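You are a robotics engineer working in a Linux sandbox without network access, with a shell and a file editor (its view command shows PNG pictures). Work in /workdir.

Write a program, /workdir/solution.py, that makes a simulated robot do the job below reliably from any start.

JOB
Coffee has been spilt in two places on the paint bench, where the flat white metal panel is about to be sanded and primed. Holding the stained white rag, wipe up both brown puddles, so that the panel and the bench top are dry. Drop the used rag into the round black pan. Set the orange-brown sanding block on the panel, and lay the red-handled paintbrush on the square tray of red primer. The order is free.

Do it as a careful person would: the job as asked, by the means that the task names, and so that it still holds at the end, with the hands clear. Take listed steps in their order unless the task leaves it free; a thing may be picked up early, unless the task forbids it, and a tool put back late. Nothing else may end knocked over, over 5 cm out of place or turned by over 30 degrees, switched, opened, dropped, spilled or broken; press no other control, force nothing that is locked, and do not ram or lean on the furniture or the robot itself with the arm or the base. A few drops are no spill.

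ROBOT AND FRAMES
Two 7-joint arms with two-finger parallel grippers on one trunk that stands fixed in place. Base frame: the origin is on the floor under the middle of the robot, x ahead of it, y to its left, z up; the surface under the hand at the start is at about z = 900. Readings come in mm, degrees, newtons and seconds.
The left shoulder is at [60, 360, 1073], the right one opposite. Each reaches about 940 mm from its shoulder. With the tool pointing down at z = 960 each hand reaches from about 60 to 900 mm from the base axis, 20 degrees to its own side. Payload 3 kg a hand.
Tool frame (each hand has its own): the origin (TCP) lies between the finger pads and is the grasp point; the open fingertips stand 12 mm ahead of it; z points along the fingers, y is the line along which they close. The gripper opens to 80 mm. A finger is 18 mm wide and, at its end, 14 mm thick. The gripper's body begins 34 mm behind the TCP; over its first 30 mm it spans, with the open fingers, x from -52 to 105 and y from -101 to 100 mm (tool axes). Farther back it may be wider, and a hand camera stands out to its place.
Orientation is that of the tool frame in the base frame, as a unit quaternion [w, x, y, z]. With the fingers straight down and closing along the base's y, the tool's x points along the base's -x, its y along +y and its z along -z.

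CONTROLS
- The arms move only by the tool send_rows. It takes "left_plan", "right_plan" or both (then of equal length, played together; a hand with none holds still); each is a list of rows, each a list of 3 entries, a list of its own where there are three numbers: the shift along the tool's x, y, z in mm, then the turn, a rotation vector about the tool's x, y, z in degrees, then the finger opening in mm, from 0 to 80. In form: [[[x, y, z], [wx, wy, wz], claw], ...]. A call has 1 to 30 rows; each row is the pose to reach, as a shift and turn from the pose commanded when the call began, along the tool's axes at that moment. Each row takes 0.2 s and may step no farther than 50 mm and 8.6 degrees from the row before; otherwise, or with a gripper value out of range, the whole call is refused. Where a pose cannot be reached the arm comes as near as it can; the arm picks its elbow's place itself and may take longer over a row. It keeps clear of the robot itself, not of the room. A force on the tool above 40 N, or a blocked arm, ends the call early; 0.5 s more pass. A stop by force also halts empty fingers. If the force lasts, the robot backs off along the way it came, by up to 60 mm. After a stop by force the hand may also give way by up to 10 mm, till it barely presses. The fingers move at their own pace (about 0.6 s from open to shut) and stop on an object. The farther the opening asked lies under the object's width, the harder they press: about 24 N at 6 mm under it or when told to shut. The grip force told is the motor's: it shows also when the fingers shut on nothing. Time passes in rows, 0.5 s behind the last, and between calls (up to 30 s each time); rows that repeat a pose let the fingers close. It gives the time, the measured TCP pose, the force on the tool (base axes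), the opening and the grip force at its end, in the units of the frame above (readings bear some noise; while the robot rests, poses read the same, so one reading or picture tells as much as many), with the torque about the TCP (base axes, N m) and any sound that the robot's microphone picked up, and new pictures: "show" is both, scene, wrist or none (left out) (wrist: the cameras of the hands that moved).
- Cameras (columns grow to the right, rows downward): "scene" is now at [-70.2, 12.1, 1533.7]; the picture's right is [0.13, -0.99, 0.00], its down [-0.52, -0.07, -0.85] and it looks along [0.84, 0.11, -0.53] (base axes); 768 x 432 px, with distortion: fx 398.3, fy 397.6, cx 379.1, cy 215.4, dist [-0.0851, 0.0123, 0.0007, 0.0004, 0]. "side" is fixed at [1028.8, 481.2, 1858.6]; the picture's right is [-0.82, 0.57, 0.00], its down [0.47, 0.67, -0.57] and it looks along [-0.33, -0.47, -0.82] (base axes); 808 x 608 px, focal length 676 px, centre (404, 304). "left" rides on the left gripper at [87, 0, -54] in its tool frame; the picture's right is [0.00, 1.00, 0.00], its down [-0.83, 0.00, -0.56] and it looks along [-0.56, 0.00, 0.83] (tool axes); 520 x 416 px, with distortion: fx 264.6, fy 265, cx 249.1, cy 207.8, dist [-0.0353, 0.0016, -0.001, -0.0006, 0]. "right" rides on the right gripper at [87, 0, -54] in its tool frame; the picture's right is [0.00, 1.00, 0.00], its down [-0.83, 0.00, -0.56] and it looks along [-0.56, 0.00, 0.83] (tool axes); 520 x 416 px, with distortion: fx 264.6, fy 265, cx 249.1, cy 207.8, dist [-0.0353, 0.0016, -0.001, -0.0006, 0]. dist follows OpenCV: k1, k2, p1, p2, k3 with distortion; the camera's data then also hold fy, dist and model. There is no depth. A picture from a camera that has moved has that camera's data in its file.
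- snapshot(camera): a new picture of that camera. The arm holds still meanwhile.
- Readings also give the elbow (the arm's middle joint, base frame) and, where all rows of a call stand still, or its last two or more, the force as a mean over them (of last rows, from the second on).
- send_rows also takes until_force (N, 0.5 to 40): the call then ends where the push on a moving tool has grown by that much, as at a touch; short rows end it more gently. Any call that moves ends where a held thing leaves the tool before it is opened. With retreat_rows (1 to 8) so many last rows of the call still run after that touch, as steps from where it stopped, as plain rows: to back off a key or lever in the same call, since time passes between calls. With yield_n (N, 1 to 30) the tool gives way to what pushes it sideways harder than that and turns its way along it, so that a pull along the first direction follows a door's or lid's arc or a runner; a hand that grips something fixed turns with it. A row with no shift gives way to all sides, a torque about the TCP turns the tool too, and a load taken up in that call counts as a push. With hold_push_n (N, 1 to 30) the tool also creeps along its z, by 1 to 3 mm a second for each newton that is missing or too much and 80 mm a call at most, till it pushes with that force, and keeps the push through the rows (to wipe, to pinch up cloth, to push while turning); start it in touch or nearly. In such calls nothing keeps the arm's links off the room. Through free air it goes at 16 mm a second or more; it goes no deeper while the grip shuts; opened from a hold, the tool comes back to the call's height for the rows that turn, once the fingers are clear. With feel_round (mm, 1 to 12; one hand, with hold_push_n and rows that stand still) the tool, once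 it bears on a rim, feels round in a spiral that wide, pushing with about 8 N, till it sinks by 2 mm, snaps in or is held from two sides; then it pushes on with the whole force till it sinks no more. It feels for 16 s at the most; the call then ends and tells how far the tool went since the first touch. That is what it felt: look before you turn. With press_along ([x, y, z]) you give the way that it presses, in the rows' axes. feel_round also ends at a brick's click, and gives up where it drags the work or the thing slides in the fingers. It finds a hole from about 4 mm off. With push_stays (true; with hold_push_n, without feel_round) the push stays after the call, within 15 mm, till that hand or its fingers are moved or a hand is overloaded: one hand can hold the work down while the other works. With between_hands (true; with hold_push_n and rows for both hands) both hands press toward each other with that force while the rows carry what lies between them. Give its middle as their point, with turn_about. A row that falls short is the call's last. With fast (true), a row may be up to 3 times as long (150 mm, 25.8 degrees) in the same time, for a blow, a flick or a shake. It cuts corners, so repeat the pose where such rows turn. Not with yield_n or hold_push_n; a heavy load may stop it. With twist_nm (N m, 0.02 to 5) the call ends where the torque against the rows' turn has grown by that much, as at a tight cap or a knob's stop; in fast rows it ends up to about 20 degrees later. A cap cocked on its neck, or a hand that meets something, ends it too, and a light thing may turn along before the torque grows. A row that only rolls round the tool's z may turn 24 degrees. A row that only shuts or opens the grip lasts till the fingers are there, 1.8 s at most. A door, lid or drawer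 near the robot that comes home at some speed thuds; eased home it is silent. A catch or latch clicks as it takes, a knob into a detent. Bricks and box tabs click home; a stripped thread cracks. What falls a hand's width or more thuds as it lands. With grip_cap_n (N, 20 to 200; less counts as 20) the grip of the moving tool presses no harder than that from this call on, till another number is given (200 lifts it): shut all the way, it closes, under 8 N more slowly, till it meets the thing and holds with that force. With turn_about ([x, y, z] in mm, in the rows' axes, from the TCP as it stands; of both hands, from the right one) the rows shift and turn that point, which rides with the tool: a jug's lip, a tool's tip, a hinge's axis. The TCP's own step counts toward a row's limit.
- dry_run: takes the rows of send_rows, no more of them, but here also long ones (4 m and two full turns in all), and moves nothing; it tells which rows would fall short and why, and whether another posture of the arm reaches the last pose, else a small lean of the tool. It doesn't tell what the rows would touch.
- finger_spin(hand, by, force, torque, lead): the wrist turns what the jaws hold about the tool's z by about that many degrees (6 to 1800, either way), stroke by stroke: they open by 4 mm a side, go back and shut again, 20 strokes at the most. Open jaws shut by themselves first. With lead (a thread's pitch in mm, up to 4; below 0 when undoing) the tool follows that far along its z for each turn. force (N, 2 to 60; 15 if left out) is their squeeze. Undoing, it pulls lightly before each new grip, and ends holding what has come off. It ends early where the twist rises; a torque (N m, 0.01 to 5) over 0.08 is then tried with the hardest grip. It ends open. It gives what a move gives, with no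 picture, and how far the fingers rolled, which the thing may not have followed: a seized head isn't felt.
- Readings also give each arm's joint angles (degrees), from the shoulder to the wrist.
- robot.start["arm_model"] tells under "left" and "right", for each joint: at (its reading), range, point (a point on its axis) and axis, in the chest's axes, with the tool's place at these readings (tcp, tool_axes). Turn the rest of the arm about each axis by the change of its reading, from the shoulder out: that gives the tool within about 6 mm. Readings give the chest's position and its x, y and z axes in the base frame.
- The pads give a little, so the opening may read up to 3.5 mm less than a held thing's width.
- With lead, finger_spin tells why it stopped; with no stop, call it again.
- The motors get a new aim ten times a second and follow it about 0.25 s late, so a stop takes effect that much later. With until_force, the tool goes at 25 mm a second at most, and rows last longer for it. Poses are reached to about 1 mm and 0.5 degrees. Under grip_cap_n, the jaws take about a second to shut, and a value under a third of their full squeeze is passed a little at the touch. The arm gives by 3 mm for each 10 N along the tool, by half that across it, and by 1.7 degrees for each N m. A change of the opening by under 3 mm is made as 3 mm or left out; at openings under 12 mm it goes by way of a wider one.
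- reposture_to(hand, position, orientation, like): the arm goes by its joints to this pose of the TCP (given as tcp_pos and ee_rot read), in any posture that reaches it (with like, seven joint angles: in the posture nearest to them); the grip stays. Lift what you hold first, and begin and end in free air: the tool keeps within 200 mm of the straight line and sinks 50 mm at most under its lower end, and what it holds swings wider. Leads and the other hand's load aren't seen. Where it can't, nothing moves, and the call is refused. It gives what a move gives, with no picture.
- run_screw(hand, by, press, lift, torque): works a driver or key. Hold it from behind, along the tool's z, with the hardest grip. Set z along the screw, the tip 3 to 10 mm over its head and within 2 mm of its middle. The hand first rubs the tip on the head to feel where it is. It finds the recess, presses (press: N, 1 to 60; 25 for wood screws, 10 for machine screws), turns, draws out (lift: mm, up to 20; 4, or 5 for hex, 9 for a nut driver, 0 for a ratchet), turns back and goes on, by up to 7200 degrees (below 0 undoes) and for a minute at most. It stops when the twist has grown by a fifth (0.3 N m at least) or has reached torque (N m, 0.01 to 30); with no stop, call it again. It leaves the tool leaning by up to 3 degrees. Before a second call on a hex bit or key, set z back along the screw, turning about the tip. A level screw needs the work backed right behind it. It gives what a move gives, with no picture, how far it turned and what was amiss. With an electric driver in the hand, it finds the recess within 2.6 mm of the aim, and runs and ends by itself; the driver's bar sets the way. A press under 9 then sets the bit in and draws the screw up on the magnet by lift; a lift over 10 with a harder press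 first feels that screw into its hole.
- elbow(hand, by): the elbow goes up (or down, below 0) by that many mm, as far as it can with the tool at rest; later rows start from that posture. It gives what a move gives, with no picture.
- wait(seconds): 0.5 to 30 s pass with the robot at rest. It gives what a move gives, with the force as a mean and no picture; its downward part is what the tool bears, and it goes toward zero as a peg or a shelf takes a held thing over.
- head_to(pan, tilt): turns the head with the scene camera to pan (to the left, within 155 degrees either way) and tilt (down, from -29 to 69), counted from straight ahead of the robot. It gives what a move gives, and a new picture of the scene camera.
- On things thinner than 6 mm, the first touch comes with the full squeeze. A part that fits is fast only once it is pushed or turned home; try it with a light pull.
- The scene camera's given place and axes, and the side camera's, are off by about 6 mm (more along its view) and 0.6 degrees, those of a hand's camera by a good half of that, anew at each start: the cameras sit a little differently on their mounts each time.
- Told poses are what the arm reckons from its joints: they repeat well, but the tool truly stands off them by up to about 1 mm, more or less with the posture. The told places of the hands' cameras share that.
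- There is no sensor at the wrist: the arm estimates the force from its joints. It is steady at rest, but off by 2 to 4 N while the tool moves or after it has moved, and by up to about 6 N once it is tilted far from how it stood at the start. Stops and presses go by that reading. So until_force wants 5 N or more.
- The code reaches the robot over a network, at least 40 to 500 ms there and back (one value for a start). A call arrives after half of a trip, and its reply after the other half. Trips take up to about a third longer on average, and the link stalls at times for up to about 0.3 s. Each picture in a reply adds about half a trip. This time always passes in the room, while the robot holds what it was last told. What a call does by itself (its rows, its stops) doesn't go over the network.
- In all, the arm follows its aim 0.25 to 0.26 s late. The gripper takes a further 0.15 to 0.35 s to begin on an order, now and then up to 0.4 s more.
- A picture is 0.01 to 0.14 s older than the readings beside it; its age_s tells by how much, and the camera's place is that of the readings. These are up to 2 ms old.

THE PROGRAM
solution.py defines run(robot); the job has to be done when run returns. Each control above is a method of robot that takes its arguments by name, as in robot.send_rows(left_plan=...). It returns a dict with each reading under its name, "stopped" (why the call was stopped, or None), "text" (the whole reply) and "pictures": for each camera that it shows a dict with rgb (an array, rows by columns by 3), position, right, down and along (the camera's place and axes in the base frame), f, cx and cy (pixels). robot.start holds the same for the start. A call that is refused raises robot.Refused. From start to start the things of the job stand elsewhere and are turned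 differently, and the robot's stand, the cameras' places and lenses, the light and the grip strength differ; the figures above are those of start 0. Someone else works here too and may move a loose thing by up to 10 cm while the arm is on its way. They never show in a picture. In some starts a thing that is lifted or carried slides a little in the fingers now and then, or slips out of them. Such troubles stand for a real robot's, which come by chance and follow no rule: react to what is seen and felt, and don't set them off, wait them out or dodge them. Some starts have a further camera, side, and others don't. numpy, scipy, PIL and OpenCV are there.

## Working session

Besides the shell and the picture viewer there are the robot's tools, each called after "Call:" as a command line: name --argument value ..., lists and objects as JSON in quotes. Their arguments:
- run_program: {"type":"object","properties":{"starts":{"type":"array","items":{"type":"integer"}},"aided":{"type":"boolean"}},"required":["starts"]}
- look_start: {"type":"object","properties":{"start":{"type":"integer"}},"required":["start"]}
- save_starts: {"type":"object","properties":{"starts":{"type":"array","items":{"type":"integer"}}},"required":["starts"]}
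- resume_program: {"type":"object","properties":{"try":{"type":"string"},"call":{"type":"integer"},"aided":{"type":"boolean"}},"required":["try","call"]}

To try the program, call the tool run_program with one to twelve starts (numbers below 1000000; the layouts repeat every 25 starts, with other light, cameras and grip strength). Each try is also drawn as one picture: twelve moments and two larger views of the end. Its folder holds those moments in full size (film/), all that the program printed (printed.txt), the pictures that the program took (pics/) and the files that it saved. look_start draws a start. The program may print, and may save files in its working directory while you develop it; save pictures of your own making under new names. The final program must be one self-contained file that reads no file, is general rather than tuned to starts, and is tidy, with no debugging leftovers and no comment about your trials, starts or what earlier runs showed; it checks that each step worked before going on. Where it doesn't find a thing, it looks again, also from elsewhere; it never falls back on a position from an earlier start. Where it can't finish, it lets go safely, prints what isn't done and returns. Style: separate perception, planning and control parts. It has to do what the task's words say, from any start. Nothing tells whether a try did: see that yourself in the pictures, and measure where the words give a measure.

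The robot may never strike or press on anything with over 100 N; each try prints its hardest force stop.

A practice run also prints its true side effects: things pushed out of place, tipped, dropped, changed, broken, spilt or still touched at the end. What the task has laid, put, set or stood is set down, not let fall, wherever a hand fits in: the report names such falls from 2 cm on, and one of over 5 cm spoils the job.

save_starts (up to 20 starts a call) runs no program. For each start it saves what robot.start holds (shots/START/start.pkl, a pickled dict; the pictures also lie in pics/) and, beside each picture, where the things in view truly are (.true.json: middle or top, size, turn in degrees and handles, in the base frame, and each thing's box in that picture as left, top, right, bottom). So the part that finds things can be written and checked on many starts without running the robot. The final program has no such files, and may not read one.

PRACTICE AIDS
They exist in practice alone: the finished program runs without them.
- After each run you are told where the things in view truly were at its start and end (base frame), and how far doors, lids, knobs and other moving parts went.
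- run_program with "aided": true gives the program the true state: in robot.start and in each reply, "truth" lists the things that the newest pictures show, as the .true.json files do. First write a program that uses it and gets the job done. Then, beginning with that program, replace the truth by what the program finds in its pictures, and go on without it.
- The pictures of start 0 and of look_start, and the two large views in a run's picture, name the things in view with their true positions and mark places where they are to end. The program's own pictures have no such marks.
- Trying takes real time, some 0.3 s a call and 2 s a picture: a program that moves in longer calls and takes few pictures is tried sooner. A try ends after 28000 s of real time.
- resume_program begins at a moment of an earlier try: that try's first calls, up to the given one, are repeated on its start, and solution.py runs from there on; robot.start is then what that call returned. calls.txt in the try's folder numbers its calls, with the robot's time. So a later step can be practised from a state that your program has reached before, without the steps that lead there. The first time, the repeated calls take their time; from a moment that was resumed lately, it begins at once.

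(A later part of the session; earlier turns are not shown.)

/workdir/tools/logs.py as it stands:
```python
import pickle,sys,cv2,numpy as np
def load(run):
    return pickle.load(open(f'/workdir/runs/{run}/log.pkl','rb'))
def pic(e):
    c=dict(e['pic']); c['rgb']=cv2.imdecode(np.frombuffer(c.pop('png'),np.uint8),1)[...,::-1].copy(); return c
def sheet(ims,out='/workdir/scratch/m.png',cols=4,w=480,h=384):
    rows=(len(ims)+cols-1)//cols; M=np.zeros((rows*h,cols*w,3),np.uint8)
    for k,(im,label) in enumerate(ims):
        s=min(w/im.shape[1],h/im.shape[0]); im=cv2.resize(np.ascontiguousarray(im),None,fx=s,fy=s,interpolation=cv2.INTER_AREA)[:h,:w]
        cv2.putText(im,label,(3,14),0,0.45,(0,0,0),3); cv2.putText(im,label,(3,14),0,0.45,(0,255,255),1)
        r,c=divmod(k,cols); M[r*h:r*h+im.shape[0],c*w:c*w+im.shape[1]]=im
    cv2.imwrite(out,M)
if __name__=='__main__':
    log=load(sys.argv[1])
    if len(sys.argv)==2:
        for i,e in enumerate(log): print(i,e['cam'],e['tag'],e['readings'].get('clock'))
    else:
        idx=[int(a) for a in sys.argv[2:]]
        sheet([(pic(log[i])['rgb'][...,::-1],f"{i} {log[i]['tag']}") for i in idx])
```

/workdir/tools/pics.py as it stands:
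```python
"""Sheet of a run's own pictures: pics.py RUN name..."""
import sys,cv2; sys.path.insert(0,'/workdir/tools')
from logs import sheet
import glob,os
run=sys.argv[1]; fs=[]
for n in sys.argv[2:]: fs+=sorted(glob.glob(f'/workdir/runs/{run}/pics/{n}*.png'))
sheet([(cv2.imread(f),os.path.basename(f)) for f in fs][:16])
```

```bash
cd /workdir && cat > tools/ends.py <<'E'
"""Last film frames (unmarked) of a batch, cropped: ends.py 026"""
import sys,glob,cv2; sys.path.insert(0,'/workdir/tools')
from logs import sheet
import os
ims=[]
for d in sorted(glob.glob(f'/workdir/runs/{sys.argv[1]}_start*')):
    fs=sorted(glob.glob(d+'/film/*.png')+glob.glob(d+'/film/*.jpg'))
    ims.append((cv2.imread(fs[int(sys.argv[2]) if len(sys.argv)>2 else -1]),os.path.basename(d)))
sheet(ims,cols=3,w=640,h=360)
E
ls runs/026_start200/film; python3 tools/ends.py 026; ls runs/026_start200/pics | grep png | tr '\n' ' '; echo; ls runs/026_start210/pics | grep png | tr '\n' ' '
```

```text
00_0s.png
01_10s.png
02_57s.png
03_83s.png
04_121s.png
05_164s.png
06_211s.png
07_253s.png
08_328s.png
09_394s.png
10_493s.png
11_530s.png
000_left.png 000_right.png 000_scene.png 000_side.png 004_scene.png 005_scene.png 006_scene.png 007_left.png 008_right.png 011_right.png 015_right.png 017_right.png 020_right.png 023_right.png 037_right.png 057_right.png 060_right.png 079_right.png 080_scene.png 081_scene.png 082_scene.png 083_left.png 084_right.png 086_right.png 088_right.png 093_right.png 095_right.png 100_left.png 103_left.png 105_left.png 108_left.png 113_left.png 114_scene.png 119_left.png 122_left.png 124_left.png 126_scene.png 127_scene.png 128_scene.png 129_left.png 130_right.png 132_left.png 136_left.png 138_left.png 141_left.png 143_left.png 145_left.png 147_left.png 150_left.png 152_left.png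 154_left.png 156_left.png 159_left.png 161_left.png 163_left.png 165_left.png 170_left.png 175_left.png 177_left.png 179_left.png 182_left.png 188_left.png 189_scene.png 196_right.png 199_right.png 201_right.png 203_right.png 206_left.png 209_left.png 211_left.png 213_left.png 215_left.png 217_left.png 220_left.png 222_left.png 224_left.png 226_left.png 228_left.png 233_left.png 235_left.png 237_left.png 239_left.png 241_left.png 244_left.png 249_left.png 250_scene.png 255_left.png 257_left.png 259_left.png 261_left.png 266_right.png 268_right.png 
000_left.png 000_right.png 000_scene.png 000_side.png 003_scene.png 004_scene.png 005_scene.png 006_left.png 007_right.png 010_right.png 013_right.png 015_right.png 018_right.png 020_right.png 022_right.png 025_right.png 027_right.png 029_right.png 032_right.png 037_right.png 039_right.png 042_right.png 044_right.png 047_right.png 049_right.png 051_right.png 055_right.png 069_right.png 087_right.png 090_right.png 107_right.png 108_scene.png 109_scene.png 110_scene.png 111_left.png 112_right.png 114_right.png 116_right.png 121_right.png 123_right.png 128_left.png 131_left.png 134_left.png 136_left.png 140_left.png 144_left.png 145_scene.png 150_left.png 152_left.png 155_left.png 158_left.png 162_left.png 164_left.png 167_left.png 170_left.png 179_left.png 181_left.png 184_left.png 189_left.png 190_scene.png 197_right.png 200_right.png 203_left.png 205_left.png 209_right.png 211_right.png 
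```

View /workdir/scratch/m.png

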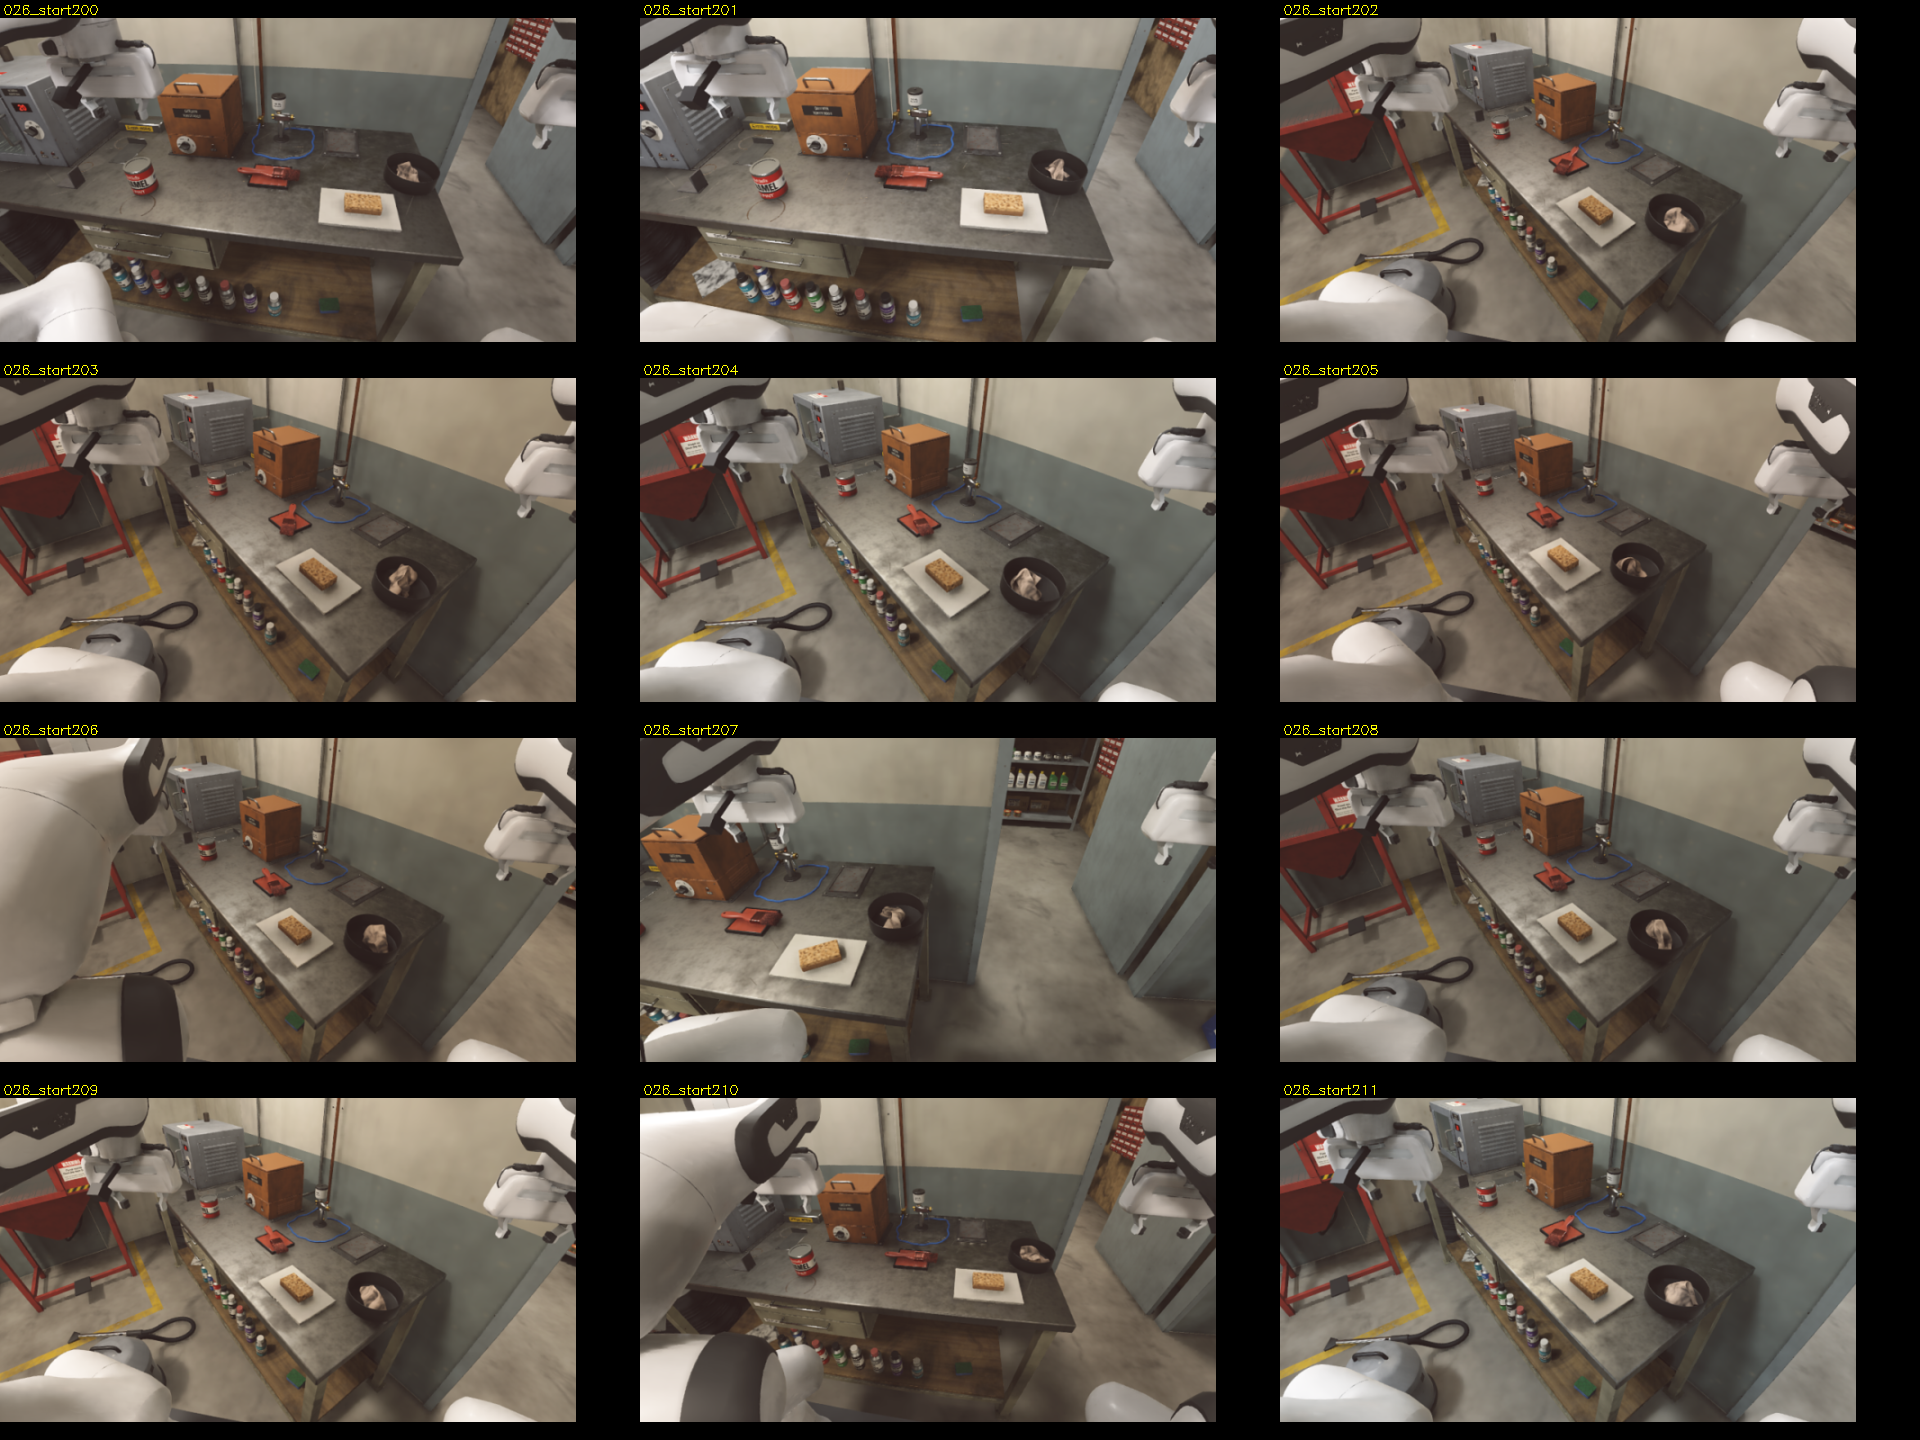

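```bash
cd /workdir && python3 tools/pics.py 026_start200 113 119 122 124 129 132 136 138 141 143 145 147 150 152 161 163
```

```text
(no output)
```

View /workdir/scratch/m.png

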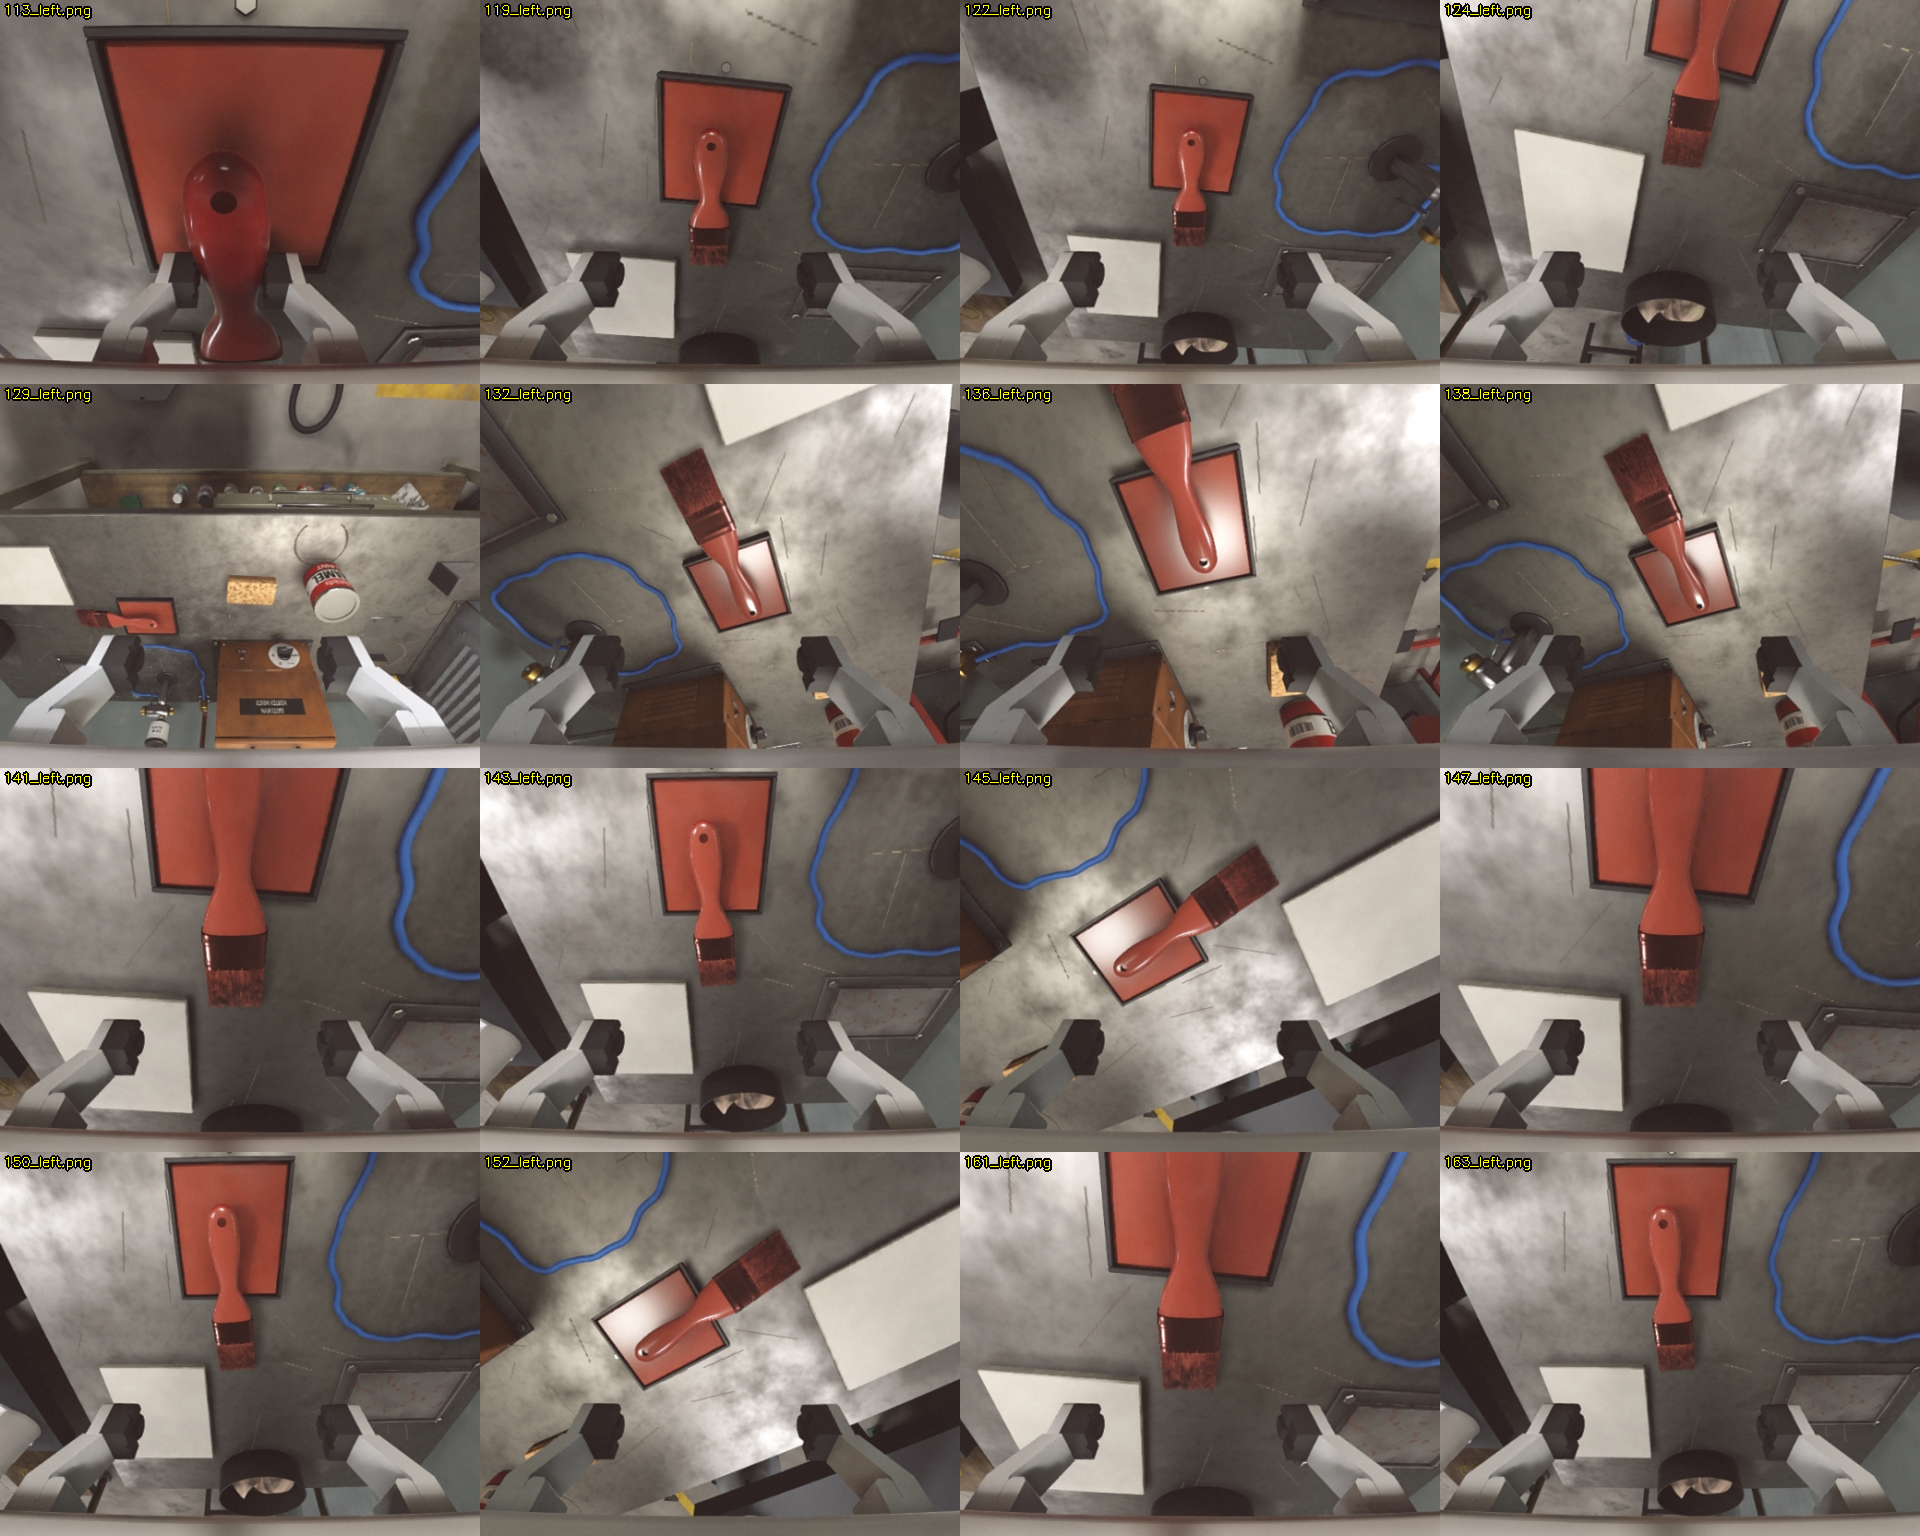

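```bash
cd /workdir && python3 - <<'E'
import sys,cv2; sys.path.insert(0,'/workdir/tools')
from logs import sheet
import glob,os
fs=[glob.glob(f'/workdir/runs/026_start200/pics/{n}*.png')[0] for n in '100 103 105 108'.split()]+[glob.glob(f'/workdir/runs/026_start210/pics/{n}*.png')[0] for n in '013 015 018 020 022 025 027 029 032 044 051 055'.split()]
sheet([(cv2.imread(f),f[-26:]) for f in fs])
E
```

```text
(no output)
```

View /workdir/scratch/m.png

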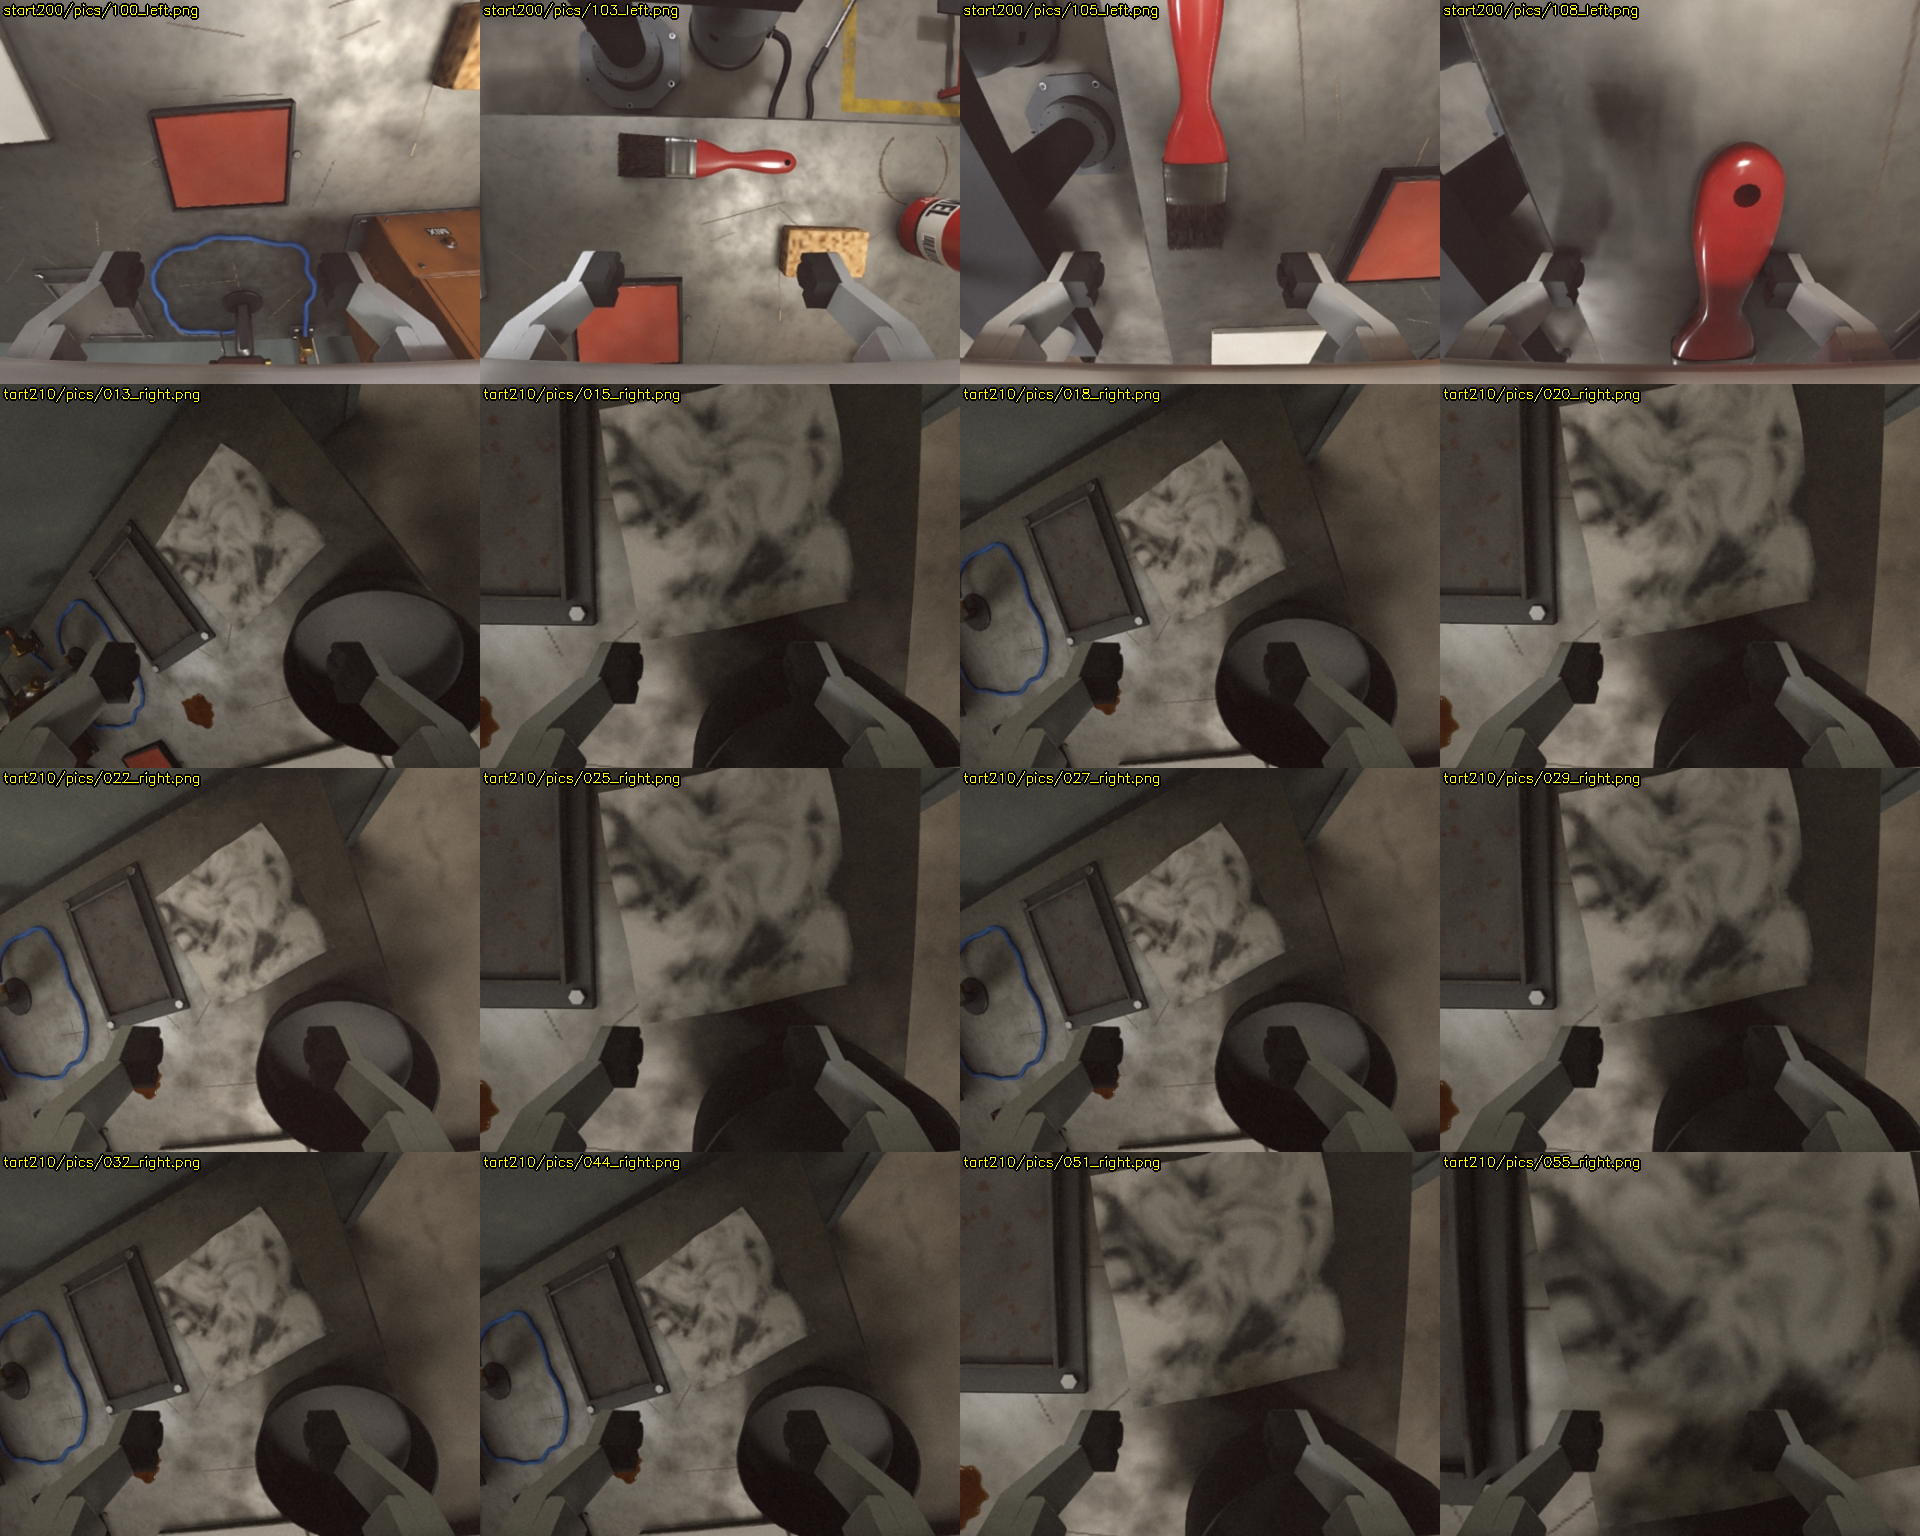

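```bash
cd /workdir && ls && ls src tools && cmp solution.py scratch/final_v2.py && echo same && wc -l solution.py src/*.py && cat tools/build.sh
```

```text
pics
runs
scratch
shots
solution.py
src
start0
tools
src:
a_geometry.py
b_find.py
b_stub.py
b_view.py
c_planning.py
d_control.py
dev.py
e_job.py
e_job_stub.py
exp1.py
exp2.py
exp3.py
exp4.py
exp5.py
exp6.py
exp7.py
exp8.py
exp9.py
explib.py

tools:
build.sh
data.py
ed.py
ends.py
fake.py
layouts.py
lint.py
logs.py
mont.py
pics.py
trace.py
same
  1953 solution.py
   286 src/a_geometry.py
   429 src/b_find.py
    59 src/b_stub.py
   143 src/b_view.py
   491 src/c_planning.py
   140 src/d_control.py
    67 src/dev.py
   464 src/e_job.py
   229 src/e_job_stub.py
    28 src/exp1.py
    23 src/exp2.py
    27 src/exp3.py
    24 src/exp4.py
    15 src/exp5.py
    47 src/exp6.py
    19 src/exp7.py
    19 src/exp8.py
    14 src/exp9.py
    52 src/explib.py
  4529 total
#!/bin/bash
# usage: build.sh stub|dev|final
cd /workdir
case $1 in
 stub) cat src/a_geometry.py src/b_stub.py src/c_planning.py src/d_control.py src/e_job.py src/dev.py > solution.py;;
 dev) cat src/a_geometry.py src/b_view.py src/b_find.py src/c_planning.py src/d_control.py src/e_job.py src/dev.py > solution.py;;
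 exp) cat src/a_geometry.py src/b_view.py src/b_find.py src/c_planning.py src/d_control.py src/e_job.py src/dev.py $2 > solution.py;;
 final) cat src/a_geometry.py src/b_view.py src/b_find.py src/c_planning.py src/d_control.py src/e_job.py > solution.py;;
esac
```

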